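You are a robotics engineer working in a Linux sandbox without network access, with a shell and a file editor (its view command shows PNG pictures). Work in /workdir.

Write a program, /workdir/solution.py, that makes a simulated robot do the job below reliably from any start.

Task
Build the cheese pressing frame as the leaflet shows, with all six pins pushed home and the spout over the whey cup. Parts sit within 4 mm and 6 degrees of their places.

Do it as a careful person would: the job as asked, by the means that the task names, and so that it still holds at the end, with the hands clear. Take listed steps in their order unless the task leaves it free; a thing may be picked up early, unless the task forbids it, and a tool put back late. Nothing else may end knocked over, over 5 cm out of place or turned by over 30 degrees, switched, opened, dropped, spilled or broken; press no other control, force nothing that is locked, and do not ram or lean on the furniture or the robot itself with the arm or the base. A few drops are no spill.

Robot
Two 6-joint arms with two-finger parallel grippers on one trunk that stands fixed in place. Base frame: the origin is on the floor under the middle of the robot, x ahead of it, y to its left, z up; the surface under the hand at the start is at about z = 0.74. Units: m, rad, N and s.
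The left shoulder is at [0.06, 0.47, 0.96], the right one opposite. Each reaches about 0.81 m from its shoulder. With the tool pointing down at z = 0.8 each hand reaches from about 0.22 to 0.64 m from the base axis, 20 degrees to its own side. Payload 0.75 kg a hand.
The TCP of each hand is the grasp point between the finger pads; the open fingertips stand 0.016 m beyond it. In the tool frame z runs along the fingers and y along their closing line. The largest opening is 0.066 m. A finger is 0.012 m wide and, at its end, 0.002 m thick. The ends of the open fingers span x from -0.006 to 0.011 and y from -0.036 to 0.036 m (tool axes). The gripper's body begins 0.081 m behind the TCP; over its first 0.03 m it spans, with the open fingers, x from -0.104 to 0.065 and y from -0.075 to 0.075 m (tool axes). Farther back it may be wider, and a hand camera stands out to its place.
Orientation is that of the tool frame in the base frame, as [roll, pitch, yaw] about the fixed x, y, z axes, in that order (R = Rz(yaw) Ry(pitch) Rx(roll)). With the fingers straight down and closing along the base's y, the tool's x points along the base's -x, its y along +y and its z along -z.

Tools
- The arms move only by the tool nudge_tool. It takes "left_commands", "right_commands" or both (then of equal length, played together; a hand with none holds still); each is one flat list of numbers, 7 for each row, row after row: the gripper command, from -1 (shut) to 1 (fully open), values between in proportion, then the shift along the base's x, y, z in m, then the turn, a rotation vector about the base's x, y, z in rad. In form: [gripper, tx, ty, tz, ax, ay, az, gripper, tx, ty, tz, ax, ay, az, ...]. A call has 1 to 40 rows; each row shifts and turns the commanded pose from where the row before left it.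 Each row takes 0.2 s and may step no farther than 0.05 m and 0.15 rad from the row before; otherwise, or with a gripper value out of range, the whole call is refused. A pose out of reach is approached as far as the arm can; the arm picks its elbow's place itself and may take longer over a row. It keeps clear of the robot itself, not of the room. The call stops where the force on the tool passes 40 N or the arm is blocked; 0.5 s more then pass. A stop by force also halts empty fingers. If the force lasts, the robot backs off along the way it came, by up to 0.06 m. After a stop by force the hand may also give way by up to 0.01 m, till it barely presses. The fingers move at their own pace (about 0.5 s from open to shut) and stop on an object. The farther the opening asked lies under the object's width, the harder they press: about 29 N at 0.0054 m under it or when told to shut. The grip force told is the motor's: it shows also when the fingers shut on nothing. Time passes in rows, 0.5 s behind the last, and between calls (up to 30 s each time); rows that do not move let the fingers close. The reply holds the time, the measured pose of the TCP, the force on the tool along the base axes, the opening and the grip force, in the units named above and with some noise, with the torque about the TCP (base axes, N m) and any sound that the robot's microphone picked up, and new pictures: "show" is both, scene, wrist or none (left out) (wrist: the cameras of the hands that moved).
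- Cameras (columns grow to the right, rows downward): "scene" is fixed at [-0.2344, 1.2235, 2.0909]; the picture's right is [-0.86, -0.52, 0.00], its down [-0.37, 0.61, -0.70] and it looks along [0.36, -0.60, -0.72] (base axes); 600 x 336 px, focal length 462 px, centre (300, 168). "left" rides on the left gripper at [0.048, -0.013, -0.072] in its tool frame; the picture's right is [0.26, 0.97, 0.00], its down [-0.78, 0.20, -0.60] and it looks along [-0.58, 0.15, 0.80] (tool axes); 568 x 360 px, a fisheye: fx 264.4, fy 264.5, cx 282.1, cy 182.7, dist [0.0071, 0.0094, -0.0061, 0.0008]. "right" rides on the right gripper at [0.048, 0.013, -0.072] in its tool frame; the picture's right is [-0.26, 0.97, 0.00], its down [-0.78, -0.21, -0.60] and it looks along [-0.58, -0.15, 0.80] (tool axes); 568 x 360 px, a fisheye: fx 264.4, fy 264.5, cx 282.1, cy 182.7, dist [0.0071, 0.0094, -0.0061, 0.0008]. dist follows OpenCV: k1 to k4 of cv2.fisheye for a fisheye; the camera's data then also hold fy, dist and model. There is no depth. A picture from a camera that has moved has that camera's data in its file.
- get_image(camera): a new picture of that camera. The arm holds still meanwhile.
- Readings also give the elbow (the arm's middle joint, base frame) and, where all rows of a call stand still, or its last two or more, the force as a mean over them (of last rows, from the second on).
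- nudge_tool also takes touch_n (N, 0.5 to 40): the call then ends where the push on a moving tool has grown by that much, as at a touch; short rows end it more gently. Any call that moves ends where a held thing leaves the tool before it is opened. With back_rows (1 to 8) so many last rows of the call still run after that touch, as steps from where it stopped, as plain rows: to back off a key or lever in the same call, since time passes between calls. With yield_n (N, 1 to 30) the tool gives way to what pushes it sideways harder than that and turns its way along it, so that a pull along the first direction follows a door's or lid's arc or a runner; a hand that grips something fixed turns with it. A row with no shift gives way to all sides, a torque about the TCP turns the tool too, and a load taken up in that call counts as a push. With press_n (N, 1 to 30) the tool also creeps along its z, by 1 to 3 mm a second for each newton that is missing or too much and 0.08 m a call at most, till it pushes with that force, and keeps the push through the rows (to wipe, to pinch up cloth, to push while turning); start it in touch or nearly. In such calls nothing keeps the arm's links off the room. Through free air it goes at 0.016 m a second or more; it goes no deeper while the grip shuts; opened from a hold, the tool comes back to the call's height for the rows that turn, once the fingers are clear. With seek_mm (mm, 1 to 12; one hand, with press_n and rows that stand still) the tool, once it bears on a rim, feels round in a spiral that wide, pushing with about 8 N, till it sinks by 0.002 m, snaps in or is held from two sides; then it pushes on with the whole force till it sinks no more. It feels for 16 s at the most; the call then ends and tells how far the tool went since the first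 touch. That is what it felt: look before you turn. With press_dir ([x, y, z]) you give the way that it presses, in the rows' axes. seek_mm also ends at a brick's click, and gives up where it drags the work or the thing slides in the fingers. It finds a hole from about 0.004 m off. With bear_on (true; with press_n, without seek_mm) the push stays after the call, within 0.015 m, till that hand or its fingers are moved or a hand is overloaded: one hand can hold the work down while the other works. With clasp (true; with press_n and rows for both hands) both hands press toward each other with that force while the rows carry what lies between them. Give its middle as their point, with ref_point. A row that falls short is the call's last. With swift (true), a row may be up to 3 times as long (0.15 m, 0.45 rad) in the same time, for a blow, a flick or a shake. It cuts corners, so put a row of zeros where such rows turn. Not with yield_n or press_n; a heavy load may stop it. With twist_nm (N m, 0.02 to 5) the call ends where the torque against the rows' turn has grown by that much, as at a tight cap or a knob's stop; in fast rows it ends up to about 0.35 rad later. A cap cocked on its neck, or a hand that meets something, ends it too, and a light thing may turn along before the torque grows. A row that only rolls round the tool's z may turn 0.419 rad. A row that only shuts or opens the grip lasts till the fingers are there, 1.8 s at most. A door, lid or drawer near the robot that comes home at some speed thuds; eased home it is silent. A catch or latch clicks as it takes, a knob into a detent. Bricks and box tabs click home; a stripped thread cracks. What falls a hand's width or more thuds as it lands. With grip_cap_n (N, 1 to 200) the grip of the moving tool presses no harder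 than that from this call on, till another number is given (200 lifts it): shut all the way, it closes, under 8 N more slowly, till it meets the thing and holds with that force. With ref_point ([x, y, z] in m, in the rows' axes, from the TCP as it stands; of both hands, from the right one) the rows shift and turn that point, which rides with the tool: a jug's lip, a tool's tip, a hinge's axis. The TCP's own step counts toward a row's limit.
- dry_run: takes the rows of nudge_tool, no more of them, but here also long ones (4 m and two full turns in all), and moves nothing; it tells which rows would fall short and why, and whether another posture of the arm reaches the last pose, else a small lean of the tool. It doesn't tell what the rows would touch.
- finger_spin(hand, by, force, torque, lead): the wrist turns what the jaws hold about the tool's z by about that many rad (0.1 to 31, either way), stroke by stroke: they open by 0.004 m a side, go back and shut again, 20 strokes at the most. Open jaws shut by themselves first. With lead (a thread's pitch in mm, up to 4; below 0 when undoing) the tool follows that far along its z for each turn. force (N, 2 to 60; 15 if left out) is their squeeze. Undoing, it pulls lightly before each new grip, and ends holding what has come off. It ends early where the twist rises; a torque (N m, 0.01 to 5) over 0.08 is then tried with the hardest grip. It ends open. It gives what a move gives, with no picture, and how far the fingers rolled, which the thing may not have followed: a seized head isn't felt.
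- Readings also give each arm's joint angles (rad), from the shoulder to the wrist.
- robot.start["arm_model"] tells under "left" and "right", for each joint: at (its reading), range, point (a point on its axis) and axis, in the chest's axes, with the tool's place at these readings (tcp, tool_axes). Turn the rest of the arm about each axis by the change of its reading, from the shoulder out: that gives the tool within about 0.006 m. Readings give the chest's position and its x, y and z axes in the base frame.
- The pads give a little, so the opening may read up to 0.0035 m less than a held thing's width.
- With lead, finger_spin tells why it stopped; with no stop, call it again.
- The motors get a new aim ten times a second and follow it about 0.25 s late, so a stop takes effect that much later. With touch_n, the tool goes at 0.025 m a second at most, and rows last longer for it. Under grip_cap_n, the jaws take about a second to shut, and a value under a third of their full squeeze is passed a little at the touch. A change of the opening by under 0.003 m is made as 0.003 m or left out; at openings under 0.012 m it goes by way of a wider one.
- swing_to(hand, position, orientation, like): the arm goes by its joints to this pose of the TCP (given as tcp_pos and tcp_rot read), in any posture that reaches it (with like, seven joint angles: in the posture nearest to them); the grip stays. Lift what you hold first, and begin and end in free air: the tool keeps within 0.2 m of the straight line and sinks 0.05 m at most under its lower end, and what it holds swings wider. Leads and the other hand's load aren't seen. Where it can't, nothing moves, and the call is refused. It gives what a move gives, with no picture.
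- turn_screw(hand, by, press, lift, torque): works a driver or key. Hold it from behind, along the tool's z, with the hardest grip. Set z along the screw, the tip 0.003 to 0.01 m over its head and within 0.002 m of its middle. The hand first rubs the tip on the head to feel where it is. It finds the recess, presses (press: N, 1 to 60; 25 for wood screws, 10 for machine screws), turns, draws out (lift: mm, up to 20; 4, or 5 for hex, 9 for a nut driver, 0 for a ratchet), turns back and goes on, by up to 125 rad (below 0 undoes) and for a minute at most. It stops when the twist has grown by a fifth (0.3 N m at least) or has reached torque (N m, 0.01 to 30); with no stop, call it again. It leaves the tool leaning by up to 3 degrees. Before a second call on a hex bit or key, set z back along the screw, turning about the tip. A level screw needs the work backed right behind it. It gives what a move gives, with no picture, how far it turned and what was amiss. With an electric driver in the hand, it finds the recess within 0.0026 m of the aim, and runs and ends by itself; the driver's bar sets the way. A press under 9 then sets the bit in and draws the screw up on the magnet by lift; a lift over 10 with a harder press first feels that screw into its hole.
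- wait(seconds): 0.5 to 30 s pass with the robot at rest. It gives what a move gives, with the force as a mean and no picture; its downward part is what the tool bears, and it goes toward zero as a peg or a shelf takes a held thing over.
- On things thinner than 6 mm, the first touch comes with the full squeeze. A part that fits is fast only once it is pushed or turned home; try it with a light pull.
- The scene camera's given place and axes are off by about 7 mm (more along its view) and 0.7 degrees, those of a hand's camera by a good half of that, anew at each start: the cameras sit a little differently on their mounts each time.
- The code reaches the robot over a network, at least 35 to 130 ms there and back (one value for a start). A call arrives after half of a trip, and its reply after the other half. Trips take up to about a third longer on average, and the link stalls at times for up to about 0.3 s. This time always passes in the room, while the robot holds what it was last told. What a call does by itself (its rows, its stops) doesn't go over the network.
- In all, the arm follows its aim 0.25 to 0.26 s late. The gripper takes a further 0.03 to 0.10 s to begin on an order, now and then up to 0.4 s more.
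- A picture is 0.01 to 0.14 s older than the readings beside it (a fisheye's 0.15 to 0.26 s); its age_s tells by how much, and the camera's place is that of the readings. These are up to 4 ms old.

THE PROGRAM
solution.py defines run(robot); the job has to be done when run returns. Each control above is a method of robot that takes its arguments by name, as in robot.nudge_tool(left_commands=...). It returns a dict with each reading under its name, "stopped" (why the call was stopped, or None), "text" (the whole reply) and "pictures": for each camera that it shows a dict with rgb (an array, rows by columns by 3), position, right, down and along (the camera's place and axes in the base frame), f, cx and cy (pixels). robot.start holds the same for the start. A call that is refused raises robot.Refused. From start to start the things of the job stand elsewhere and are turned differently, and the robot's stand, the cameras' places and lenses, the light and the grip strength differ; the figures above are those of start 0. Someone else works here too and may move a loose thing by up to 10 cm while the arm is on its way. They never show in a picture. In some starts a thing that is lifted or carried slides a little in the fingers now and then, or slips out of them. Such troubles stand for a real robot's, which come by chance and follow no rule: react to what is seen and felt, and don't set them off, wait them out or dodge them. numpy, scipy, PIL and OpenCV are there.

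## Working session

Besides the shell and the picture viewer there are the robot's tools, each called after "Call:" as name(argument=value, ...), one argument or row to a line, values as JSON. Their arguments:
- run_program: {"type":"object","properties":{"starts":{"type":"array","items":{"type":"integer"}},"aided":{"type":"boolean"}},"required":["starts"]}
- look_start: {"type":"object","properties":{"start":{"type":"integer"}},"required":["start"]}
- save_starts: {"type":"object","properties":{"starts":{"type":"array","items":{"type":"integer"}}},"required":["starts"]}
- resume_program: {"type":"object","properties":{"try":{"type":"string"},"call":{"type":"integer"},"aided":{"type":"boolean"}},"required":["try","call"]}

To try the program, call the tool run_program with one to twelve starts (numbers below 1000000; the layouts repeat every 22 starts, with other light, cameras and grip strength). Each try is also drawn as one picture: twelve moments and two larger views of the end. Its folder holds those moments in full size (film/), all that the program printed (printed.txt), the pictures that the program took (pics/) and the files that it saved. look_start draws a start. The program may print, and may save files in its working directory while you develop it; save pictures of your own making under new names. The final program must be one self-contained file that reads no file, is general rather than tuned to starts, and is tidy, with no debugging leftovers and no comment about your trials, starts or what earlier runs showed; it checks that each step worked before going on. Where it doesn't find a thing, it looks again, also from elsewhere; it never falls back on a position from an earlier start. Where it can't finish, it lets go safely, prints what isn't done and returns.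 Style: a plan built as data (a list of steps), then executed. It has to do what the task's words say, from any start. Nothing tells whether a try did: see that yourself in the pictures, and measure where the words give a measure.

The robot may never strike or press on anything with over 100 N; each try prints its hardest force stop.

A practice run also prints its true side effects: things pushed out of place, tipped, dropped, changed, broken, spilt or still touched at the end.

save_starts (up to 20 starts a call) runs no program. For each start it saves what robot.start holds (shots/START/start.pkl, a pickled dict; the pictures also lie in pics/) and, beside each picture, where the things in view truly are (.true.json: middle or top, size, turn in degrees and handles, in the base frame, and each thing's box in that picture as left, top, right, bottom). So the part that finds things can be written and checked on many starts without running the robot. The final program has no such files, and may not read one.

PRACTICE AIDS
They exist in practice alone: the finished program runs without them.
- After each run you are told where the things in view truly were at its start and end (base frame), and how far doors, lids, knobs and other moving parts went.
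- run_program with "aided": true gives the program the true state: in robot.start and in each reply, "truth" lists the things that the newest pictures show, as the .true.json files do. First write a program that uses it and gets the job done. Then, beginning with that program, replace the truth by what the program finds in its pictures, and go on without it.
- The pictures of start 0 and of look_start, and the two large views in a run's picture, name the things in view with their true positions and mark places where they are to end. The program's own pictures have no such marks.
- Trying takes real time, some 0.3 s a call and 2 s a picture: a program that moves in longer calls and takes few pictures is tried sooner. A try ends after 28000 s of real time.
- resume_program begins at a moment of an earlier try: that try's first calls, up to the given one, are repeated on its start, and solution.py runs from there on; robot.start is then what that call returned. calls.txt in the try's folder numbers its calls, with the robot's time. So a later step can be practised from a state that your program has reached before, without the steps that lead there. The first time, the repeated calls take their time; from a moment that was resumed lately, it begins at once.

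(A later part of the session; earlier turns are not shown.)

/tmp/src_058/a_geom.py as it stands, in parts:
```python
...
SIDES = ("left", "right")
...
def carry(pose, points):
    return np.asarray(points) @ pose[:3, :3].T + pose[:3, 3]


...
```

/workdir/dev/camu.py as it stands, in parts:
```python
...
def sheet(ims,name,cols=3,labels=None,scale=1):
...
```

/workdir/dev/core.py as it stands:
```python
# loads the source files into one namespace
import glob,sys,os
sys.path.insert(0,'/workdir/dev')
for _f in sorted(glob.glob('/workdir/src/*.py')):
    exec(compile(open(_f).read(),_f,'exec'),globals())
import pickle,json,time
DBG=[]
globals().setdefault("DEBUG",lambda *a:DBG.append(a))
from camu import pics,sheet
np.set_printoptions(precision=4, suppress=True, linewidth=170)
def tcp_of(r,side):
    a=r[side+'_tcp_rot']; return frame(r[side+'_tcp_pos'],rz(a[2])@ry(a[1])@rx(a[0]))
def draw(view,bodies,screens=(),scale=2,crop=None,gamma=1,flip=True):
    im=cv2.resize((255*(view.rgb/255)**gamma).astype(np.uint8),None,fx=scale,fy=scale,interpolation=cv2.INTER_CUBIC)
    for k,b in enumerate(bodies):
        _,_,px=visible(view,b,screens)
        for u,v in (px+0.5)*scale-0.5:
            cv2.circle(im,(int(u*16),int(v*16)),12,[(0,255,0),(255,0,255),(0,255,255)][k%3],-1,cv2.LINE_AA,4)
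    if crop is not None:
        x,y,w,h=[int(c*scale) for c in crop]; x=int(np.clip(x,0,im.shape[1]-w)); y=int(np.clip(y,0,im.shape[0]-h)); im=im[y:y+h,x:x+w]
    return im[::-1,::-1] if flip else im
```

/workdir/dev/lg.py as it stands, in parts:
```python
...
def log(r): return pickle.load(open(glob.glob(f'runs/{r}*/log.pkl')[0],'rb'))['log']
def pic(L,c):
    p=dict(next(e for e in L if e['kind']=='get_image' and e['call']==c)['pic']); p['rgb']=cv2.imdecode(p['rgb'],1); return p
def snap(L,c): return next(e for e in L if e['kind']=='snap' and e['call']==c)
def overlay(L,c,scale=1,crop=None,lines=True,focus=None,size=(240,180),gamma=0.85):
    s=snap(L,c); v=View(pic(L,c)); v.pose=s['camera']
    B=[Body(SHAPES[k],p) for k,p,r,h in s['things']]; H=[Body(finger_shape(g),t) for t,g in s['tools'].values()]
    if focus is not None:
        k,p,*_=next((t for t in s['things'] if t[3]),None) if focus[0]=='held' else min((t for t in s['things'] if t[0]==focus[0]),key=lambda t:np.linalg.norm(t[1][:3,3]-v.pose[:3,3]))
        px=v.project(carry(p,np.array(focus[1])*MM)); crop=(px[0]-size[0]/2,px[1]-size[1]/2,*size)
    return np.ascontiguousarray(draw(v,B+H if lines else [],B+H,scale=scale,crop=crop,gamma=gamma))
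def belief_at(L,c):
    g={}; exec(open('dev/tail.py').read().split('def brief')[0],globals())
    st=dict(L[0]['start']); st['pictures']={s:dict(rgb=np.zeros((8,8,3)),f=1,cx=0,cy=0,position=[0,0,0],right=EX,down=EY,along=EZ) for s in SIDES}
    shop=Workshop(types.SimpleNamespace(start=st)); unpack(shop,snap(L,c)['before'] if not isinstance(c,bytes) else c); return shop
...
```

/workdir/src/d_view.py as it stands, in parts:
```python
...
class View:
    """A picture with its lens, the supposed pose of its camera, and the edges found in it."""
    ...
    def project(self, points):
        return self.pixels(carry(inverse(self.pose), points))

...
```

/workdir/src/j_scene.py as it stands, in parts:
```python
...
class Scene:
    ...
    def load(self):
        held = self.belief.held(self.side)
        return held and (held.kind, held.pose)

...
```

View /workdir/v/a.png

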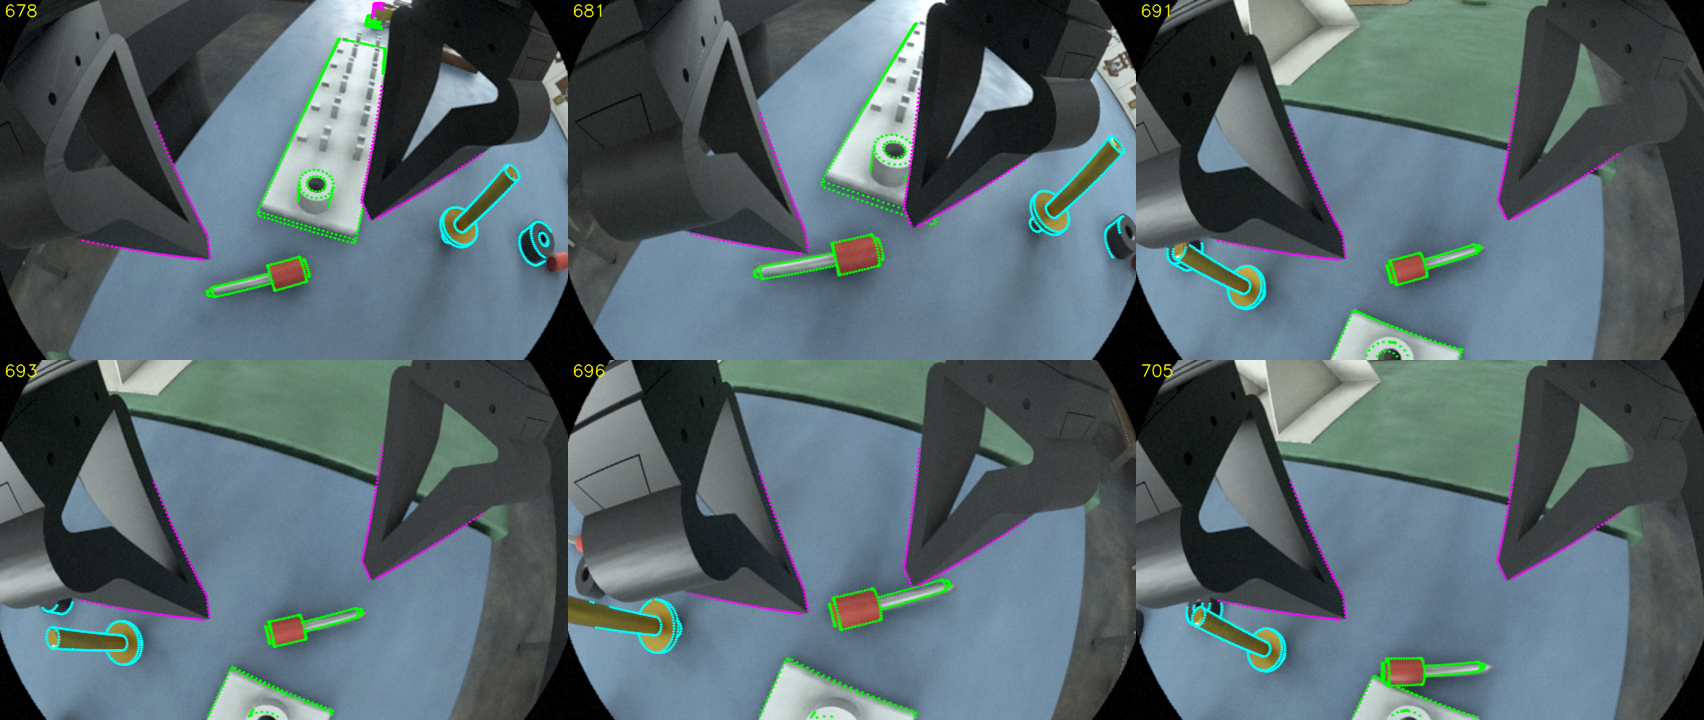

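```bash
cd /workdir; cat src/g_belief.py | sed -n 1,175p
```

```text
# ---------------------------------------------------------------- what is known

@dataclass(eq=False)
class Thing:
    """A part. Its pose is in the base frame, or in the tool's frame while a hand holds it. A fitted one rests on its mates."""
    kind: str
    pose: np.ndarray
    slot: slice
    holder: str = None
    grip: object = None
    fitted: bool = False
    lost: bool = False
    sightings: int = 0

    @property
    def shape(self):
        return SHAPES[self.kind]


class Limb:
    """An arm's readings and the estimated errors that lie between them and the true poses."""

    OFFSETS = np.diag(np.array([0.02, 0.012, 0.015, 0.035, 0.035, 0.06]) ** 2)
    DRIFT = spread(1.3 * MM, 0.3 * DEG)
    MOUNT = spread(3.5 * MM, 0.35 * DEG)

    def __init__(self, side, start, claim):
        self.side, self.chain = side, Chain(side, np.array(start["chest position"]))
        self.offsets, self.drift = np.zeros(6), np.zeros(6)
        self.slots = claim(self.OFFSETS), claim(self.DRIFT), claim(self.MOUNT)
        self.joints, self.gap = self.read(start)
        self.mount = inverse(self.chain.pose(self.joints)) @ View(start["pictures"][side]).pose
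        self.table_tone = np.array([-0.31, 0.03, 5.1])
        self.anchors = 0        # the pictures that have tied this arm's camera to the base plate

    def read(self, reply):
        """The joint angles that agree best with the readings of the joints and of the tool's pose, and the jaws' opening."""
        roll, pitch, yaw = reply[self.side + "_tcp_rot"]
        pose = frame(reply[self.side + "_tcp_pos"], rz(yaw) @ ry(pitch) @ rx(roll))
        joints = np.delete(reply[self.side + "_joint angles"], 2)
        weights = 0.55e-3 / np.repeat([0.25 * MM, 1e-3], 3)
        jacobian, miss = self.chain.jacobian(joints) * weights[:, None], step_to(self.chain.pose(joints), pose) * weights
        return joints + np.linalg.solve(jacobian.T @ jacobian + np.eye(6), jacobian.T @ miss), reply[self.side + "_finger_gap"]

    def tool(self):
        """Where the tool truly is."""
        return nudged(self.chain.pose(self.joints + self.offsets), self.drift)


class Table:
    """A map of where the bare table top has been seen, and the fixtures that follow from it."""

    CELL = 5 * MM

    def __init__(self):
        self.xs, self.ys = np.arange(0.08, 1.1, self.CELL), np.arange(-0.9, 0.9, self.CELL)
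        self.grid = np.stack(np.meshgrid(self.xs, self.ys, [TABLE], indexing="ij"), -1)[:, :, 0]
        self.seen, self.bare = (np.zeros(self.grid.shape[:2], bool) for _ in range(2))
        self.fixtures, self.beyond, self.top = [Body(SHAPES["leaflet"], frame([0.58, 0, TABLE]))], [], None

    def place_fixtures(self, base):
        """The leaflet's stand is the gap in the table top behind the base."""
        evidence = np.where(self.bare, 1, -0.6 * self.seen).astype(np.float32)
        stand = np.ones((26, 92), np.float32)
        stand[4:, 4:-4] = -1
        scores = cv2.filter2D(evidence, -1, stand, anchor=(46, 4), borderType=cv2.BORDER_CONSTANT)
        offset = self.grid - base
        scores[(np.abs(offset[..., 0] - 0.24) > 0.1) | (np.abs(offset[..., 1]) > 0.22)] = -np.inf
        corner = self.grid[np.unravel_index(np.argmax(scores), scores.shape)]
        self.fixtures = [Body(SHAPES["leaflet"], frame(corner))]

    def outline(self, things):
        """The top reaches at least as far as the things on it, and on while whole lines of cells are bare.

        Beyond its right end stands a neighbour's work.
        """
        points = np.vstack([carry(thing.pose, thing.shape.skeleton) for thing in things])
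        rows, columns = (slice(index.min(), index.max() + 1) for index in self.cells(points[points[:, 0] < 0.72]))

        def widened(span, shares):
            ends = []
            for start, way in ((span.start, -1), (span.stop - 1, 1)):
                beyond = shares[start::way][1:]
                clear = (beyond > 0.85) & (np.minimum.accumulate(beyond) > 0.4)
                ends.append(start + way * (np.flatnonzero(clear).max(initial=-1) + 1))
            return slice(ends[0], ends[1] + 1)

        rows, columns = widened(rows, self.bare[:, columns].mean(1)), widened(columns, self.bare[rows].mean(0))
        self.top = np.zeros(self.bare.shape, np.uint8)
        self.top[rows, columns] = 1
        self.beyond = [Body(SHAPES["neighbour"], frame([0.53, self.ys[columns.start] - 0.02, TABLE]))]

    def cells(self, points):
        index = np.rint((points[..., :2] - self.grid[0, 0, :2]) / self.CELL).astype(int)
        return np.clip(index[..., 0], 0, len(self.xs) - 1), np.clip(index[..., 1], 0, len(self.ys) - 1)


class Belief:
    """An extended Kalman filter over the errors of both arms and the poses of all things."""

    FLOOR = spread(0.15 * MM, 0.15 * DEG)

    def __init__(self, start):
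        self.cov = np.zeros((0, 0))
        self.limbs = {side: Limb(side, start, self._claim) for side in SIDES}
        self.things, self.hints, self.table = [], [], Table()
        self.rng = np.random.default_rng(0)

    def _claim(self, cov):
        size = len(self.cov)
        self.cov = np.pad(self.cov, (0, 6))
        self.cov[size:, size:] = cov
        return slice(size, size + 6)

    def add(self, kind, pose, cov):
        """Enters a thing that has been found. It takes the place of the nearest lost one of its kind."""
        lost = [thing for thing in self.things if thing.kind == kind and thing.lost]
        if not lost:
            self.things.append(Thing(kind, pose, self._claim(cov)))
            return self.things[-1]
        thing = min(lost, key=lambda thing: np.linalg.norm(thing.pose[:3, 3] - pose[:3, 3]))
        thing.lost, thing.fitted, thing.sightings = False, False, 0
        self.restate(thing, pose, np.zeros((6, len(self.cov))), cov)
        return thing

    def known(self):
        return [thing for thing in self.things if not thing.lost]

    def of_kind(self, kind):
        return [thing for thing in self.known() if thing.kind == kind]

    def missing(self, kind):
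        return KINDS[kind].count - len(self.of_kind(kind))

    def occupied(self, kind, pose, others=()):
        """Whether a thing at this pose would lie deep in a known one."""
        core = carry(pose, KINDS[kind].core)
        bodies = [Body(thing.shape, self.pose(thing)) for thing in self.things
                  if not thing.lost and not (thing.kind in FIXED and kind in ("pin", "peg"))]
        for body in bodies + self.table.fixtures + list(others):
            distances = body.shape.distance(carry(inverse(body.pose), core))
            if (distances < 0).mean() > 0.25 or distances.min() < -6 * MM:
                return True
        return False

    def pose(self, thing):
        return self.limbs[thing.holder].tool() @ thing.pose if thing.holder else thing.pose

    def camera(self, side):
        return self.limbs[side].tool() @ self.limbs[side].mount

    def hand_bodies(self, side):
        limb = self.limbs[side]
        return [Body(finger_shape(limb.gap), limb.tool()), Body(PALM, limb.tool())]

    # Slopes tell how a pose (as a step in the base frame) depends on the whole state.

    def tool_slopes(self, side, point=None):
        limb = self.limbs[side]
        slopes = np.zeros((6, len(self.cov)))
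        slopes[:, limb.slots[0]], slopes[:, limb.slots[1]] = limb.chain.jacobian(limb.joints + limb.offsets), np.eye(6)
        return slopes if point is None else leverage(limb.tool()[:3, 3], point) @ slopes

    def camera_slopes(self, side, point):
        limb, slopes = self.limbs[side], self.tool_slopes(side, point)
        slopes[:, limb.slots[2]] = leverage(self.camera(side)[:3, 3], point) @ both(limb.tool()[:3, :3])
        return slopes

    def slopes(self, thing, point=None):
        origin = self.pose(thing)[:3, 3]
        slopes = self.tool_slopes(thing.holder, origin) if thing.holder else np.zeros((6, len(self.cov)))
        slopes[:, thing.slot] = both(self.limbs[thing.holder].tool()[:3, :3]) if thing.holder else np.eye(6)
        return slopes if point is None else leverage(origin, point) @ slopes
```

```bash
cd /workdir; cat src/h_finder.py | sed -n 95,310p; cat src/c_hand.py
```

```text
        area = np.abs(along_x[..., 0] * along_y[..., 1] - along_x[..., 1] * along_y[..., 0])
        distances = view.lookup(view.chamfer().transpose(1, 2, 0), pixels)
        maps = []
        for angle in np.arange(self.HEADINGS) * np.pi / self.HEADINGS:
            tangent = np.cos(angle) * along_x + np.sin(angle) * along_y
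            bins = np.rint(np.arctan2(tangent[..., :1], -tangent[..., 1:]) / np.pi * View.BINS).astype(int) % View.BINS
            width = np.maximum(0.8 * area / (np.linalg.norm(tangent, axis=-1) + 1e-9), 1.1)
            maps.append(np.exp(-0.5 * (np.take_along_axis(distances, bins, 2)[..., 0] / width) ** 2))
        maps = np.array(maps, np.float32)
        return np.pad((maps - 0.5 * maps.mean(0)) * view.shows(pixels), ((0, 0), (self.BORDER,) * 2, (self.BORDER,) * 2))

    def _likeness(self, level, colour):
        pixels = self.pixels[level]
        return np.pad((self.shot.likeness(pixels, colour) * self.view.shows(pixels)).astype(np.float32), self.BORDER)

    def propose(self, kind, count):
        """The best few poses for a kind of thing lying on the table."""
        (points, headings), core = kind.stencil, carry(kind.resting, kind.core[:16])
        levels, core_levels = (np.abs(p[:, 2:] - self.LEVELS).argmin(1) for p in (points, core))
        rows, columns = self.grid.shape[:2]
        best, best_yaw = np.zeros((rows, columns), np.float32), np.zeros((rows, columns))
        for yaw in kind.yaws():
            cells, core_cells = (np.rint(p @ rz(yaw)[:2].T / self.CELL).astype(int) + self.BORDER for p in (points, core))
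            bins = np.rint((headings + yaw) / np.pi * self.HEADINGS).astype(int) % self.HEADINGS
            edge = sum(self.nearness(level)[k, i:i + rows, j:j + columns] for level, k, (i, j) in zip(levels, bins, cells))
            fill = sum(self.likeness(level, kind.colour)[i:i + rows, j:j + columns] for level, (i, j) in zip(core_levels, core_cells))
            score = edge / len(points) * np.minimum(fill / len(core) / 0.4, 1)
            best_yaw[score > best] = yaw
            np.maximum(best, score, out=best)
        for _ in range(count):
            i, j = np.unravel_index(np.argmax(best), best.shape)
            if best[i, j] < 0.18:
                return
            best[max(i - 3, 0):i + 4, max(j - 3, 0):j + 4] = 0
            yield kind.at(self.xs[i], self.ys[j], best_yaw[i, j])


@dataclass(eq=False)
class Candidate:
    """A thing that a picture seems to show."""
    kind: Kind
    start: np.ndarray
    found: Fit
    whole: float
    merit: float

    @property
    def pose(self):
        return nudged(self.start, self.found.step)


class Shot:
    """A picture of a hand's camera, taken at the pose that the belief holds, and what can be learned from it."""

    def __init__(self, belief, side, picture):
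        self.belief, self.side, self.view = belief, side, View(picture)
        limb = belief.limbs[side]
        self.open = self.view.free.copy()
        self._mask_fingers()
        red, green, blue = np.log(self.view.smooth + 10).transpose(2, 0, 1)
        self.tones = np.dstack([red - blue, green - (red + blue) / 2, (red + green + blue) / 3])
        table = (self.beyond > 0) & (red - blue < -0.12) & (np.abs(self.tones[..., 1]) < 0.12) & (blue > 4.5)
        self.clipped = self.view.smooth.max(2) > 247
        if table.sum() > 6000:
            limb.table_tone[2] = np.median(self.tones[table, 2])
        if (table & ~self.clipped).sum() > 6000:
            limb.table_tone[:2] = np.median(self.tones[table & ~self.clipped, :2], axis=0)
        self.tones -= (limb.table_tone - (-0.31, 0.03, 0)) * (0.6, 0.6, 1)

    def _mask_fingers(self):
        limb, view = self.belief.limbs[self.side], self.view
        view.pose = limb.mount
        grid = np.stack(np.meshgrid(np.arange(0.5, view.width, 2), np.arange(0.5, view.height, 2)), -1)
        eye = limb.mount[:3, 3]
        hidden = finger_shape(limb.gap).hides(eye, eye + 0.2 * view.rays(grid.reshape(-1, 2)), 0.6 * MM)
        hidden = cv2.resize(hidden.reshape(grid.shape[:2]).astype(np.uint8), (view.width, view.height))
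        self.beyond = self.open & (1 - hidden)
        self.refresh()

    def refresh(self, thing=None):
        """Brings the view up to the belief. Only a thing in this hand can lie in front of the fingers."""
        self.view.pose = self.belief.camera(self.side)
        self.view.free = self.open if thing is not None and thing.holder == self.side else self.beyond

    def screens(self, but=None):
        belief = self.belief
        bodies = [Body(thing.shape, belief.pose(thing)) for thing in belief.things if thing is not but and not thing.lost]
        if but is not None and but.holder == self.side:
            bodies.append(belief.hand_bodies(self.side)[0])
        return bodies + belief.hand_bodies(other_side(self.side)) + belief.table.fixtures

    def likeness(self, pixels, colour):
        """How well pixels match a colour. Overexposed ones may be paler."""
        (mean, wide), tones = np.array(COLOURS[colour]), self.view.lookup(self.tones, pixels)
        plain, pale = ((((tones - mean * fade) / wide) ** 2).sum(-1) for fade in (1, np.array([0.5, 0.7, 1])))
        return np.exp(-0.5 * np.where(self.view.lookup(self.clipped, pixels), np.minimum(plain, pale), plain))

    def well_placed(self, thing_pose, shape):
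        """Whether the camera is near enough to a thing, and high enough over it, to judge what it is."""
        ray = self.view.pose[:3, 3] - carry(thing_pose, shape.ball[0])
        return np.linalg.norm(ray) < 0.46 and unit(ray)[2] > 0.72

    def _in_sight(self, points, screens, margin=0.0):
        seen, eye = self.view.shows(self.view.project(points)), self.view.pose[:3, 3]
        for screen in screens:
            into = inverse(screen.pose)
            seen &= ~screen.shape.hides(carry(into, eye), carry(into, points), margin)
        return seen

    def colouring(self, kind, pose, screens):
        """How much of the thing is in sight, how well that has its colour, and how much the colour spills over."""
        body = Body(kind.shape, pose)
        screens = in_the_way(self.view, body, screens)
        core, halo = carry(pose, kind.core), carry(pose, kind.halo)
        seen = self._in_sight(core, screens)
        fill = self.likeness(self.view.project(core[seen]), kind.colour).mean() if seen.any() else 0.0
        whole = min(seen.mean(), self.view.shows(self.view.project(carry(pose, kind.shape.skeleton))).mean())
        beside = self._in_sight(2 * halo - self.view.pose[:3, 3], screens + [body], 3 * MM)
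        spill = np.sort(self.likeness(self.view.project(halo[beside]), kind.colour))[-3:].mean() if beside.any() else 0.0
        return whole, fill, spill

    def map_table(self):
        """Notes where the picture shows the bare table."""
        table = self.belief.table
        self.refresh()
        pixels = self.view.project(table.grid)
        warmth, greenness, lightness = self.view.lookup(self.tones, pixels).transpose(2, 0, 1)
        near = self.view.shows(pixels) & (np.linalg.norm(table.grid - self.view.pose[:3, 3], axis=2) < 0.6)
        table.seen |= near
        table.bare |= near & (warmth < -0.13) & (np.abs(greenness - 0.02) < 0.08) & (lightness > -0.4)
        for base in self.belief.of_kind("base"):
            table.place_fixtures(base.pose[:3, 3])

    def calibrate(self):
        """Finds the camera's place on the hand from the edges of the fingers."""
        belief, limb = self.belief, self.belief.limbs[self.side]
        self.view.free = self.open
        slopes = belief.tool_slopes(self.side) - belief.camera_slopes(self.side, limb.tool()[:3, 3])
        found = fit(self.view, belief.hand_bodies(self.side)[0], belief.doubt(slopes), [], belief.rng)
        if found and found.agreement > 0.6:
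            belief.absorb(slopes, found.information, found.pull, spread(0.3 * MM, 0.4 * DEG))
        self._mask_fingers()

    def learn(self, thing, found):
        belief, pose = self.belief, self.belief.pose(thing)
        origin, middle = pose[:3, 3], carry(pose, found.middle)
        floor, back = 0.05 * MM + 0.0012 * np.linalg.norm(middle - self.view.pose[:3, 3]), leverage(middle, origin)
        belief.absorb(belief.slopes(thing) - belief.camera_slopes(self.side, origin), found.information, found.pull,
                      back @ spread(floor, floor / thing.shape.ball[1]) @ back.T)
        thing.sightings += 1

    def track(self, thing, slack=None):
        """Fits a known thing, if need be with some slack, and learns from it. True if it shows, False if it should but does not."""
        belief, pose, kind = self.belief, self.belief.pose(thing), KINDS[thing.kind]
        self.refresh(thing)
        prior = belief.doubt(belief.slopes(thing) - belief.camera_slopes(self.side, pose[:3, 3]))
        loose = not (thing.holder or thing.fitted or thing.kind == "base")
        slacks = [np.zeros((6, 6))] + ([slack] * 2 if slack is not None else [kind.doubt(4 * MM)] * loose)
        screens, fits, verdict = self.screens(thing), [], None
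        for slack in slacks:
            found = fit(self.view, Body(thing.shape, pose), prior + slack, screens, belief.rng)
            if found is None or found.extent < 12:
                break
            whole, fill, _ = self.colouring(kind, nudged(pose, found.step), screens)
            surprise = found.step @ np.linalg.solve(prior + slack, found.step)
            if found.weakest > 0.3 and surprise < 40 and (fill > 0.08 or whole < 0.3 or found.agreement > 0.78 or not loose):
                fits.append((found.agreement - 0.06 * slack.any(), found, slack))
            verdict = False if whole >= 0.8 or loose and found.extent > 60 and found.agreement < 0.22 else None
            if fits and fits[-1][0] > 0.62 or loose and verdict is None:
                break
        merit, found, slack = max(fits, key=lambda one: one[0], default=(0, None, None))
        if merit < (0.46 if thing.holder or len(slacks) > 2 else 0.54):
            return verdict
        belief.loosen(thing, slack)
        self.learn(thing, found)
        return True

    def track_all(self, slacks):
        """Fits all things, the large and sure ones first, and returns what track() says of each."""
        things = [thing for thing in self.belief.things if not thing.lost]
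        things.sort(key=lambda thing: (thing.kind != "base", thing in slacks, -thing.shape.ball[1]))
        return {thing: self.track(thing, slacks.get(thing)) for thing in things}

    def candidates(self, overhead, kind):
        belief, screens = self.belief, self.screens()
        for pose in overhead.propose(kind, 2 * kind.count + 1):
            if belief.occupied(kind.name, pose):
                continue
            camera = belief.doubt(belief.camera_slopes(self.side, pose[:3, 3]))
            found = fit(self.view, Body(kind.shape, pose), camera + kind.doubt(30 * MM), screens, belief.rng,
                        camera + kind.doubt(2.5 * MM))
            if found and found.extent > 14:
                whole, fill, spill = self.colouring(kind, nudged(pose, found.step), screens)
                merit = found.agreement - 1.5 * max(0.62 - found.weakest, 0) - max(0.45 - fill, 0) - 0.25 * max(spill - 0.4, 0) * (kind.name not in FIXED)
                yield Candidate(kind, pose, found, whole, merit)

    def discover(self, names, merit=0.66, whole=0.96):
        """Looks for missing things of these kinds and adds those that show clearly."""
        belief = self.belief
        self.refresh()
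        kinds = [kind for kind in (*KINDS.values(), TOPPLED) if kind.name in names and belief.missing(kind.name)]
        overhead = Overhead(self) if kinds else None
        found = [one for kind in kinds for one in self.candidates(overhead, kind)]
        claimed = []
        for one in sorted(found, key=lambda one: -(one.merit - 0.5) * one.found.extent):
            name = one.kind.name
            if one.merit < merit - 0.08 or not belief.missing(name) or belief.occupied(name, one.pose, claimed):
                continue
            plain = one.whole >= whole and self.well_placed(one.pose, one.kind.shape)
            if one.merit > merit and (one.whole > 0.6 if name in FIXED else plain):
                thing = belief.add(name, one.start, one.kind.doubt(30 * MM))
                self.learn(thing, one.found)
            else:
                claimed.append(Body(one.kind.shape, one.pose))
                belief.hints.append(one)
        self.refresh()


# ---------------------------------------------------------------- the hand

@functools.lru_cache(maxsize=64)
def _finger_shape(half_gap):
    shape = Shape(1.5)
    for sign in (1, -1):
        def at(x, y, z):
            return x, sign * (half_gap + y), z

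        shape.line(at(-1.6, 0, 16), at(-18.3, 4.55, -31))
        shape.line(at(-1.6, 0, 16), at(8.1, 0, 16))
        shape.line(at(8.1, 2.5, 16), at(17.8, 22.3, -31))
        tip = [at(x, y, 16) for x in (-1.6, 8.1) for y in (0, 2.5)]
        neck = [at(x, y, -42) for x in (-22.2, 20.3) for y in (5.6, 26.9)]
        back = [at(x, y, z) for x, z in ((-29, -50), (-29, -58), (-21, -81), (21, -81)) for y in (6, 28)]
        shape.hull(tip + neck)
        shape.hull(neck + back)
        shape.tube(at(16, 5.8, -52.5), at(16, 29, -52.5), 12.5, ends=(False, False), sides=False)
    return shape


def finger_shape(gap):
    """Both fingers in the tool's frame."""
    return _finger_shape(round(gap / MM * 5) / 10)


def palm_shape():
    """The gripper's body, its camera and its bracket in the tool's frame."""
    shape = Shape()
    shape.solid(24, 75, -105, -78)
    shape.solid(14, 32, -95, -66, x=53)
    shape.solid(45, 30, -150, -95, x=20)
    shape.hull([(x, y, z) for x, z in ((-40, -95), (-113, -100), (-127, -120), (-110, -148), (-40, -148)) for y in (-27, 27)])
    shape.solid(35, 31, -232, -105, x=-5)
    return shape


PALM = palm_shape()
```

```bash
cd /workdir; cat src/d_view.py
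```

```text
# ---------------------------------------------------------------- pictures

class View:
    """A picture with its lens, the supposed pose of its camera, and the edges found in it."""

    BINS = 8

    def __init__(self, picture):
        self.rgb = np.asarray(picture["rgb"])[..., :3].astype(np.float32)
        self.height, self.width = self.rgb.shape[:2]
        self.focal = np.array([picture["f"], picture.get("fy", picture["f"])], float)
        self.centre = np.array([picture["cx"], picture["cy"]], float)
        self.dist = np.array(picture["dist"], float) if picture.get("model") == "fisheye" else None
        u, _, v = np.linalg.svd(np.array([picture["right"], picture["down"], picture["along"]], float).T)
        self.pose = frame(picture["position"], u @ v)
        self.smooth = cv2.GaussianBlur(self.rgb, (0, 0), 0.6)
        self.free = np.zeros((self.height, self.width), np.uint8)
        self.free[2:-2, 2:-2] = 1
        if self.dist is not None:
            rows, columns = np.indices(self.free.shape)
            self.free[np.hypot(columns - self.centre[0], rows - self.centre[1]) > 0.48 * self.width] = 0
        self._chamfer = None

    def pixels(self, points):
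        """Pixel positions of points given in the camera's frame."""
        points = np.asarray(points, float)
        if self.dist is None:
            return points[..., :2] / np.maximum(points[..., 2:], 1e-6) * self.focal + self.centre
        r = np.hypot(points[..., 0], points[..., 1]) + 1e-12
        angle = np.arctan2(r, points[..., 2])
        square, (a, b, c, d) = np.minimum(angle ** 2, 2.0), self.dist
        bent = angle * (1 + square * (a + square * (b + square * (c + square * d))))
        return points[..., :2] * (bent / r)[..., None] * self.focal + self.centre

    def project(self, points):
        return self.pixels(carry(inverse(self.pose), points))

    def rays(self, pixels):
        flat = (np.asarray(pixels, float) - self.centre) / self.focal
        r = np.linalg.norm(flat, axis=-1, keepdims=True) + 1e-12
        angle = np.arctan(r)
        if self.dist is not None:
            angle, (a, b, c, d) = r, self.dist
            for _ in range(6):
                square = angle ** 2
                angle = r / (1 + square * (a + square * (b + square * (c + square * d))))
        return np.concatenate([flat / r * np.sin(angle), np.cos(angle)], -1) @ self.pose[:3, :3].T

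    def on_level(self, pixels, z):
        rays = self.rays(pixels)
        return self.pose[:3, 3] + rays * ((z - self.pose[2, 3]) / np.minimum(rays[..., 2:], -1e-3))

    def lookup(self, image, pixels):
        index = np.rint(pixels).astype(int)
        return image[np.clip(index[..., 1], 0, self.height - 1), np.clip(index[..., 0], 0, self.width - 1)]

    def shows(self, pixels):
        return self.lookup(self.free, pixels) > 0

    def chamfer(self):
        """For each direction of an edge's normal, the distance of every pixel to such an edge."""
        if self._chamfer is None:
            soft = cv2.GaussianBlur(self.rgb, (0, 0), 1.0)
            gx, gy = cv2.Sobel(soft, -1, 1, 0) / 8, cv2.Sobel(soft, -1, 0, 1) / 8
            xx, yy, xy = (gx * gx).sum(2), (gy * gy).sum(2), (gx * gy).sum(2)
            angle = np.arctan2(2 * xy, xx - yy) / 2
            size = 16 * np.sqrt((xx + yy + np.hypot(xx - yy, 2 * xy)) / 2)
            edge = cv2.Canny((size * np.cos(angle)).astype(np.int16), (size * np.sin(angle)).astype(np.int16),
                             16 * 3.0, 16 * 6.0, L2gradient=True) > 0
            maps = []
            for k in range(self.BINS):
                fits = np.abs(wrap(2 * (angle - k * np.pi / self.BINS))) < 2 * 22 * DEG
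                maps.append(cv2.distanceTransform(1 - (edge & fits).astype(np.uint8), cv2.DIST_L2, 5))
            self._chamfer = np.array(maps)
        return self._chamfer

    def edge_offsets(self, pixels, normals, reach):
        """Along each normal, the offset of the likeliest edge within about the reach, and its strength."""
        steps = np.arange(-np.ceil(2 * reach + 2), np.ceil(2 * reach + 2) + 0.25, 0.5)
        tangents = normals[:, ::-1] * [1, -1]
        profile = 0
        for aside in (-1.2, 0, 1.2):
            at = ((pixels + aside * tangents)[:, None] + steps[:, None] * normals[:, None]).astype(np.float32)
            profile = profile + cv2.remap(self.smooth, at[..., 0], at[..., 1], cv2.INTER_CUBIC,
                                          borderMode=cv2.BORDER_REPLICATE) / 3
        slope = np.linalg.norm(profile[:, 2:] - profile[:, :-2], axis=2)
        left, middle, right = slope[:, :-2], slope[:, 1:-1], slope[:, 2:]
        offsets = steps[2:-2] + 0.25 * np.clip((right - left) / (2 * middle - left - right + 1e-6), -1, 1)
        strength = np.where((middle >= left) & (middle > right), middle ** 2 / (middle ** 2 + 7.0 ** 2), 0)
        best = np.argmax(strength * np.sqrt(middle) * np.exp(-0.5 * (offsets / reach) ** 2), axis=1)
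        index = np.arange(len(pixels))
        return offsets[index, best], strength[index, best]


@dataclass(eq=False)
class Body:
    """A shape at a pose in the base frame."""
    shape: Shape
    pose: np.ndarray


@dataclass
class Trace:
    """The visible edges of a body in a view."""
    points: np.ndarray      # in the body's frame
    pixels: np.ndarray
    normals: np.ndarray
    slopes: np.ndarray      # pixel motion for a motion of the point in the base frame
    weights: np.ndarray

    def motion(self, world, origin):
        """Pixel motion for a step (shift and turn about the origin) of the points."""
        return np.concatenate([self.slopes, np.cross((world - origin)[:, None], self.slopes)], axis=2)


def visible(view, body, screens=()):
    """Points, tangents and pixels of the body's edges that nothing hides from the camera."""
    eye = view.pose[:3, 3]
    own_eye = carry(inverse(body.pose), eye)
    points, tangents = body.shape.edges(own_eye)
    pixels = view.project(carry(body.pose, points))
    keep = view.shows(pixels)
    keep[keep] = ~body.shape.hides(own_eye, points[keep])
    for screen in screens:
        if screen is not body and keep.any():
            to_screen = inverse(screen.pose)
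            keep[keep] = ~screen.shape.hides(carry(to_screen, eye), carry(to_screen @ body.pose, points[keep]), 0.1 * MM)
    return points[keep], tangents[keep], pixels[keep]


def trace(view, body, screens=()):
    points, tangents, pixels = visible(view, body, screens)
    world = carry(body.pose, points)
    slopes = np.stack([view.project(world + 1e-5 * axis) - pixels for axis in np.eye(3)], axis=2) / 1e-5
    along = np.einsum("nij,nj->ni", slopes, tangents @ body.pose[:3, :3].T)
    normals = unit(along[:, ::-1] * [1, -1])
    weights = np.minimum(np.linalg.norm(along, axis=1) * body.shape.spacing * MM / 3, 1)
    if len(points) > 1:
        i, j = cKDTree(pixels).query_pairs(4.0, output_type="ndarray").T
        apart = np.abs(((pixels[i] - pixels[j]) * normals[i]).sum(1))
        crowded = (np.abs((normals[i] * normals[j]).sum(1)) > 0.95) & (apart > 0.5) & (apart < 2.5)
        weights[np.union1d(i[crowded], j[crowded])] *= 0.25
    return Trace(points, pixels, normals, slopes, weights)


def search(view, edges, motion, cov, rng, tries=1500):
    """The step, drawn from a prior, that lays traced edges best onto those of the picture, and its score."""
    pick = rng.choice(len(edges.weights), min(220, len(edges.weights)), replace=False)
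    pixels, motion, weights = edges.pixels[pick], motion[pick], edges.weights[pick] + 0.05
    bins = np.rint(np.arctan2(*edges.normals[pick].T[::-1]) / np.pi * View.BINS).astype(int) % View.BINS
    chamfer = view.chamfer()
    metric = np.einsum("nia,nib->ab", motion, motion) / len(pick)
    precision = np.linalg.inv(cov)
    width = max(np.sqrt(np.trace(metric @ cov)) / 3.5, 1.0)
    steps = rng.standard_normal((tries, len(cov))) @ np.linalg.cholesky(cov).T * 1.3
    steps[0] = 0
    while True:
        at = np.rint(pixels + np.einsum("nia,ha->hni", motion, steps, optimize=True)).astype(int)
        columns, rows = np.clip(at[..., 0], 0, view.width - 1), np.clip(at[..., 1], 0, view.height - 1)
        close = np.where(view.free[rows, columns] > 0, np.exp(-0.5 * (chamfer[bins, rows, columns] / width) ** 2), 0.3)
        scores = close @ weights / weights.sum() - 0.004 * ((steps @ precision) * steps).sum(1)
        order = np.argsort(-scores)
        if width < 0.9:
            return steps[order[0]], scores[order[0]]
        best = steps[order[:tries // 40]]
        jitter = np.linalg.cholesky(np.linalg.inv(precision + 3 * metric / width ** 2))
        steps = np.vstack([best, best[rng.integers(len(best), size=tries // 2)]
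                           + rng.standard_normal((tries // 2, len(cov))) @ jitter.T])
        width *= 0.72


def measure(view, edges, reach):
    """Offsets of the picture's edges from the traced ones, with weights that shut out stray matches."""
    offsets, strength = view.edge_offsets(edges.pixels, edges.normals, reach)
    return offsets, edges.weights * strength / (1 + (offsets / (0.6 * reach)) ** 2) ** 2


def agreement(view, edges, sections):
    """The share of the traced edges that the picture shows: over all, and in the worst section of the body."""
    offsets, strength = view.edge_offsets(edges.pixels, edges.normals, 1.0)
    shown = edges.weights * strength * np.exp(-0.5 * offsets ** 2)
    section = np.linalg.norm(edges.points[:, None] - sections, axis=2).argmin(1)
    share = shown.sum() / edges.weights.sum()
    return share, ((np.bincount(section, shown) + 1.5 * share) / (np.bincount(section, edges.weights) + 1.5)).min()


@dataclass
class Fit:
    """How a body's edges fit a picture: the step to the best pose, and what the picture says about such steps."""
    step: np.ndarray
    information: np.ndarray
    pull: np.ndarray
    agreement: float
    weakest: float
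    extent: float
    middle: np.ndarray      # of the edges in sight, in the body's frame


def in_the_way(view, body, bodies):
    """Those bodies that may stand between the camera and this one."""
    def cone(one):
        centre, radius = one.shape.ball
        ray = carry(one.pose, centre) - view.pose[:3, 3]
        length = np.linalg.norm(ray)
        return ray / length, np.arcsin(radius / length) if radius < length else np.pi, length - radius, length + radius

    ray, angle, _, far = cone(body)
    cones = [(other, *cone(other)) for other in bodies if other is not body]
    return [other for other, way, wide, near, _ in cones if near < far and np.arccos(np.clip(way @ ray, -1, 1)) < angle + wide]


def fit(view, body, prior, bodies, rng, doubt=None):
    """Fits a body whose pose has the given covariance. The search for it spans the doubt, if that is given."""
    screens = in_the_way(view, body, bodies)
    edges = trace(view, body, screens)
    if edges.weights.sum() < 4:
        return None
    doubt = prior if doubt is None else doubt
    motion = edges.motion(carry(body.pose, edges.points), body.pose[:3, 3])
    blur = np.sqrt(np.einsum("nia,ab,nib->", motion, doubt, motion) / len(motion))
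    step = search(view, edges, motion, doubt, rng, 3000 if blur > 15 else 1200)[0] if blur > 1.2 else np.zeros(6)
    precision = np.linalg.inv(prior)
    for reach in (2.5, 2.0, 1.5, 1.2, 1.2):
        pose = nudged(body.pose, step)
        edges = trace(view, Body(body.shape, pose), screens)
        if edges.weights.sum() < 4:
            return None
        offsets, weights = measure(view, edges, reach)
        slopes = np.einsum("ni,nia->na", edges.normals, edges.motion(carry(pose, edges.points), pose[:3, 3]))
        weighted = slopes.T * weights / 0.9 ** 2
        information, pull = weighted @ slopes, weighted @ (offsets + slopes @ step)
        step = np.linalg.solve(information + precision, pull)
    extent = edges.weights.sum()
    return Fit(step, information, pull, *agreement(view, edges, body.shape.sections), extent, edges.weights @ edges.points / extent)
```

```bash
cd /workdir/dev; cat > t1.py <<'E'
from lg import *
np.set_printoptions(precision=1,suppress=True,linewidth=200)
for r in ('046','050','051_start60','051_start90','063'):
    d=pickle.load(open(glob.glob(f'runs/{r}*/log.pkl')[0],'rb')); L=d['log']; ks=sorted(d['ck'])
    for c in (ks[0],ks[len(ks)//3],ks[-1]):
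        b=belief_at(L,d['ck'][c]).belief
        print(r,c,*[(s,b.limbs[s].mount[:3,3]*1e3, np.sqrt(np.diag(b.cov[b.limbs[s].slots[2],b.limbs[s].slots[2]]))[:3]*1e3) for s in SIDES])
L=log('063')
ims=[]
for c in (124,127,678,681):
    s=snap(L,c); t,g=s['tools']['right']; v=View(pic(L,c)); v.pose=s['camera']
    for sg in (1,-1):
        px=v.project(carry(t,[0.003,sg*g/2,0.012])); ims.append(overlay(L,c,5,crop=(px[0]-30,px[1]-30,60,60)))
sheet(ims,'v/a.png',4,list(range(8)))
E
python t1.py | sed 's/array//g'; grep -n -A12 "^[0-9]* put " ../runs/063*/trace.txt | grep -E "put|push" | cut -c1-150 | head -20
```

```text
046 93 ('left', ([ 48.4,  -8.9, -75.2]), ([0.2, 0.3, 0.2])) ('right', ([ 51.2,  12.4, -68.3]), ([0.2, 0.3, 0.3]))
046 361 ('left', ([ 48.4,  -8.9, -75.2]), ([0.2, 0.2, 0.2])) ('right', ([ 51.3,  12.5, -68.3]), ([0.2, 0.3, 0.2]))
046 863 ('left', ([ 48.3,  -8.8, -75.3]), ([0.2, 0.2, 0.2])) ('right', ([ 51.3,  12.5, -68.3]), ([0.2, 0.2, 0.2]))
050 66 ('left', ([ 53.3, -12.9, -75.7]), ([0.3, 0.3, 0.3])) ('right', ([ 44.6,  14.8, -69.9]), ([0.2, 0.3, 0.3]))
050 335 ('left', ([ 53.3, -13. , -75.6]), ([0.2, 0.3, 0.2])) ('right', ([ 44.5,  14.7, -69.9]), ([0.2, 0.3, 0.2]))
050 974 ('left', ([ 53.4, -13. , -75.7]), ([0.2, 0.2, 0.2])) ('right', ([ 44.7,  14.7, -69.9]), ([0.2, 0.2, 0.2]))
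051_start60 49 ('left', ([ 49.8, -14.3, -68.1]), ([0.3, 0.3, 0.3])) ('right', ([ 44.8,  11.7, -75.8]), ([0.3, 0.4, 0.3]))
051_start60 346 ('left', ([ 49.7, -14.3, -68.3]), ([0.2, 0.2, 0.2])) ('right', ([ 44.7,  11.7, -76. ]), ([0.2, 0.3, 0.3]))
051_start60 1076 ('left', ([ 49.7, -14.4, -68.6]), ([0.1, 0.2, 0.2])) ('right', ([ 44.8,  11.9, -76.2]), ([0.2, 0.2, 0.2]))
051_start90 59 ('left', ([ 45.1,  -9.9, -66.5]), ([0.3, 0.3, 0.3])) ('right', ([ 49.2,  12.8, -73.6]), ([0.2, 0.3, 0.3]))
051_start90 337 ('left', ([ 45. ,  -9.7, -66.5]), ([0.2, 0.2, 0.2])) ('right', ([ 49.2,  12.8, -73.7]), ([0.2, 0.3, 0.2]))
051_start90 998 ('left', ([ 45.1,  -9.7, -66.4]), ([0.1, 0.2, 0.2])) ('right', ([ 49.1,  12.9, -73.6]), ([0.2, 0.2, 0.2]))
063 53 ('left', ([ 50.6, -13. , -77.8]), ([0.3, 0.3, 0.3])) ('right', ([ 45.8,  13.7, -77.8]), ([0.3, 0.4, 0.3]))
063 329 ('left', ([ 50.6, -13.1, -78. ]), ([0.2, 0.2, 0.2])) ('right', ([ 45.8,  13.7, -78. ]), ([0.2, 0.3, 0.3]))
063 759 ('left', ([ 50.6, -13.1, -78. ]), ([0.2, 0.2, 0.2])) ('right', ([ 45.7,  13.9, -78.3]), ([0.2, 0.3, 0.2]))
256:261 put dish [47.8  1.6 74. ]
261-266  push  -> None 0.7N err[ 0.1  0.1  0.1 -0.1 -0.1 -0. ]
323:327 put mould [47.5  1.  74. ]
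327-328 /put !! Setback('the right arm was stopped: stopped in row 6 (right hand): the held thing left the tool; the commanded pose is now the measure
346:344 put mould [47.  1. 74.]
351-349  push  -> None 0.7N err[ 0.1  0.2  0.6  0.2 -0.1 -0. ]
441:428 put guide bar [42.5 73.  74. ]
446-433  push  -> None 0.7N err[-0.3 -0.2 -0.6  0.1  0.2  0.5]
559:531 put pin [29.6 12.9 74.8]
564-537  push  -> None 0.7N err[-0.3  0.6  3.4 -0.1  0.2  0.1]
```

View /workdir/v/a.png

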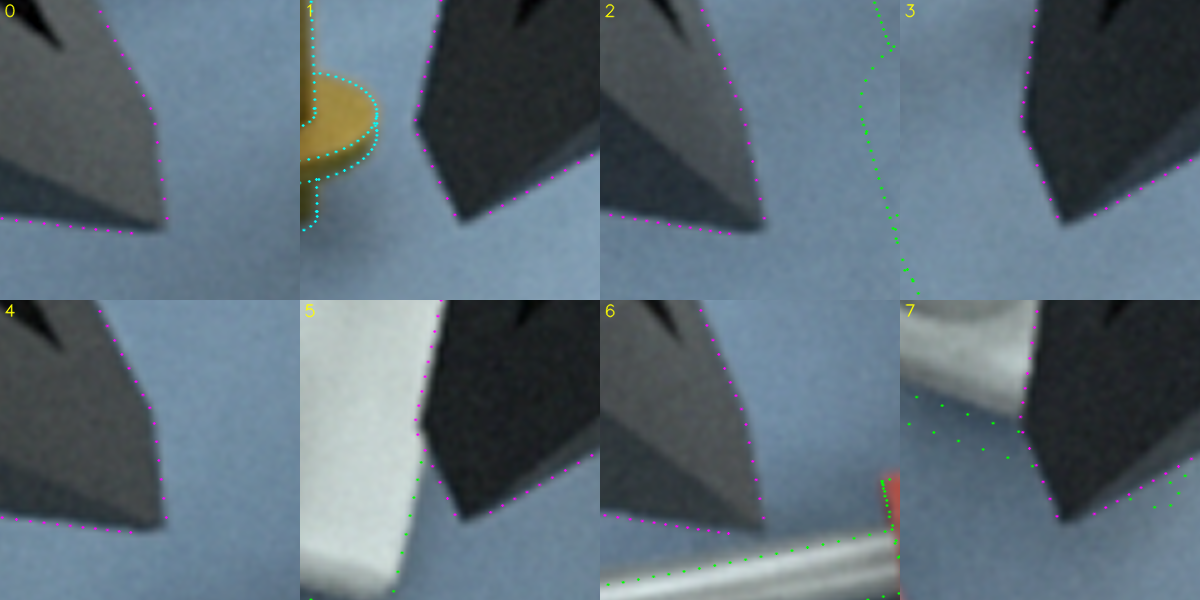

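```bash
cd /workdir; python dev/lg.py 063 124 127 136 138 c=2 s=1.4; cd dev; cat > t1.py <<'E'
from lg import *
np.set_printoptions(precision=1,suppress=True,linewidth=200)
L=log('063')
for c in (124,127,136,138,678,681,691,693,696,705,708,711,721,724,733,735,738,747,749,752):
    s=snap(L,c); t=s['tools']['right'][0]
    k,p,r,h=min((x for x in s['things'] if x[0]=='pin'),key=lambda x:np.linalg.norm(x[1][:3,3]-t[:3,3]))
    print(c,'tool',t[:3,3]*1e3,'pin',p[:3,3]*1e3,'axis',p[:3,0]*100,r)
for e in L:
    if e['kind']=='nudge_tool' and (127<e['call']<133 or 681<e['call']<687 or 696<e['call']<702): r=e['r']; print(e['call'],np.array(r['right_tcp_pos'])*1e3,r['right_wrist_force'],r['right_finger_gap'],r['right_grip_force'],[l for l in r.get('text','').split('\n') if 'ound' in l])
E
python t1.py
```

```text
124 tool [ 527.4 -293.3  813.8] pin [ 482.1 -277.5  748.1] axis [-94.3  33.4   0.7] True
127 tool [ 508.6 -286.8  776.2] pin [ 481.9 -277.6  748.1] axis [-94.3  33.3   0.7] None
136 tool [ 527.1 -293.9  812. ] pin [ 481.8 -277.9  748.1] axis [-94.1  33.8   0.7] False
138 tool [ 516.8 -296.7  950.6] pin [ 549.7 -313.2  748.3] axis [-94.3  33.2   2.4] None
678 tool [ 353.4 -267.2  828.2] pin [ 345.  -276.6  750.1] axis [-81.8 -57.4  -3.8] True
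681 tool [ 350.6 -268.4  793.7] pin [ 345.4 -276.6  750.2] axis [-82.1 -56.9  -5.1] True
691 tool [ 353.5 -275.8  831.7] pin [ 358.2 -277.4  748.2] axis [-77.8 -61.7 -11.8] True
693 tool [ 372.7 -294.5  826.7] pin [ 358.7 -277.8  747.8] axis [-78.9 -60.5 -11.2] True
696 tool [ 370.6 -284.6  788.7] pin [ 358.9 -278.2  747.9] axis [-78.2 -61.4 -11.1] True
705 tool [ 364.1 -278.8  832.2] pin [ 361.2 -248.8  754.4] axis [-83.1 -43.9 -34.1] True
708 tool [ 364.6 -287.4  824.4] pin [ 360.1 -248.3  753.6] axis [-91.3 -37.3 -16.3] True
711 tool [ 370.  -260.7  792.7] pin [ 360.4 -247.   751.1] axis [-91.4 -38.2 -13.4] True
721 tool [ 358.9 -242.9  834.7] pin [ 369.7 -247.   751.7] axis [-91.3 -38.7 -13.1] True
724 tool [ 377.1 -252.2  792. ] pin [ 370.7 -247.3  750.7] axis [-91.5 -39.2  -9.2] True
733 tool [ 370.3 -244.3  829.7] pin [ 381.1 -243.2  751.6] axis [-93.8 -33.5  -9.4] True
735 tool [ 381.3 -239.9  833.6] pin [ 381.3 -243.2  751.6] axis [-93.4 -34.5  -9. ] True
738 tool [ 387.3 -237.4  794.4] pin [ 381.4 -243.1  751.5] axis [-93.6 -34.4  -8. ] True
747 tool [ 384.2 -239.4  833.1] pin [ 392.9 -240.2  751.5] axis [-94.3 -33.3  -1.3] True
749 tool [ 405.8 -252.   830.1] pin [ 393.2 -240.3  751.1] axis [-94.5 -32.6  -3. ] True
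752 tool [ 405.  -243.7  793.6] pin [ 393.3 -240.4  750.8] axis [-94.6 -32.3  -3.9] True
128 [ 501.1 -286.4  770.3] [13.5, 3.6, -5.3] 0.036 0.2 []
129 [ 499.6 -284.2  764.9] [10.6, 2.6, -3.5] 0.036 0.0 []
130 [ 496.4 -284.2  760.6] [11.5, 2.3, -4.0] 0.036 0.1 []
131 [ 496.  -283.9  760.7] [6.6, 1.8, -2.7] 0.0 20.1 []
132 [ 496.1 -283.6  761.2] [4.4, 1.8, -3.7] 0.036 0.0 []
682 [ 352.2 -269.4  781. ] [1.3, -0.1, 2.5] 0.0415 0.2 []
683 [ 352.3 -269.8  774.4] [0.4, 0.7, 2.5] 0.0415 0.1 []
684 [ 352.1 -269.8  770.3] [0.5, 0.5, 2.4] 0.0415 0.0 []
685 [ 353.  -268.8  771.4] [0.3, 0.5, 8.1] 0.0 20.7 []
686 [ 353.8 -269.3  771.3] [0.5, 0.5, -0.2] 0.0412 0.0 []
697 [ 372.3 -280.1  778.7] [-4.5, -2.2, 2.1] 0.0418 0.0 []
698 [ 372.  -277.7  772. ] [-3.7, -1.6, 2.9] 0.0418 0.1 []
699 [ 371.7 -276.5  767.5] [-3.7, -2.0, 2.7] 0.0418 0.0 []
700 [ 372.6 -275.7  767.7] [-3.1, -1.4, 2.8] 0.0 19.3 []
701 [ 373.3 -275.4  767.4] [-0.4, -0.2, 2.4] 0.0415 0.0 []
```

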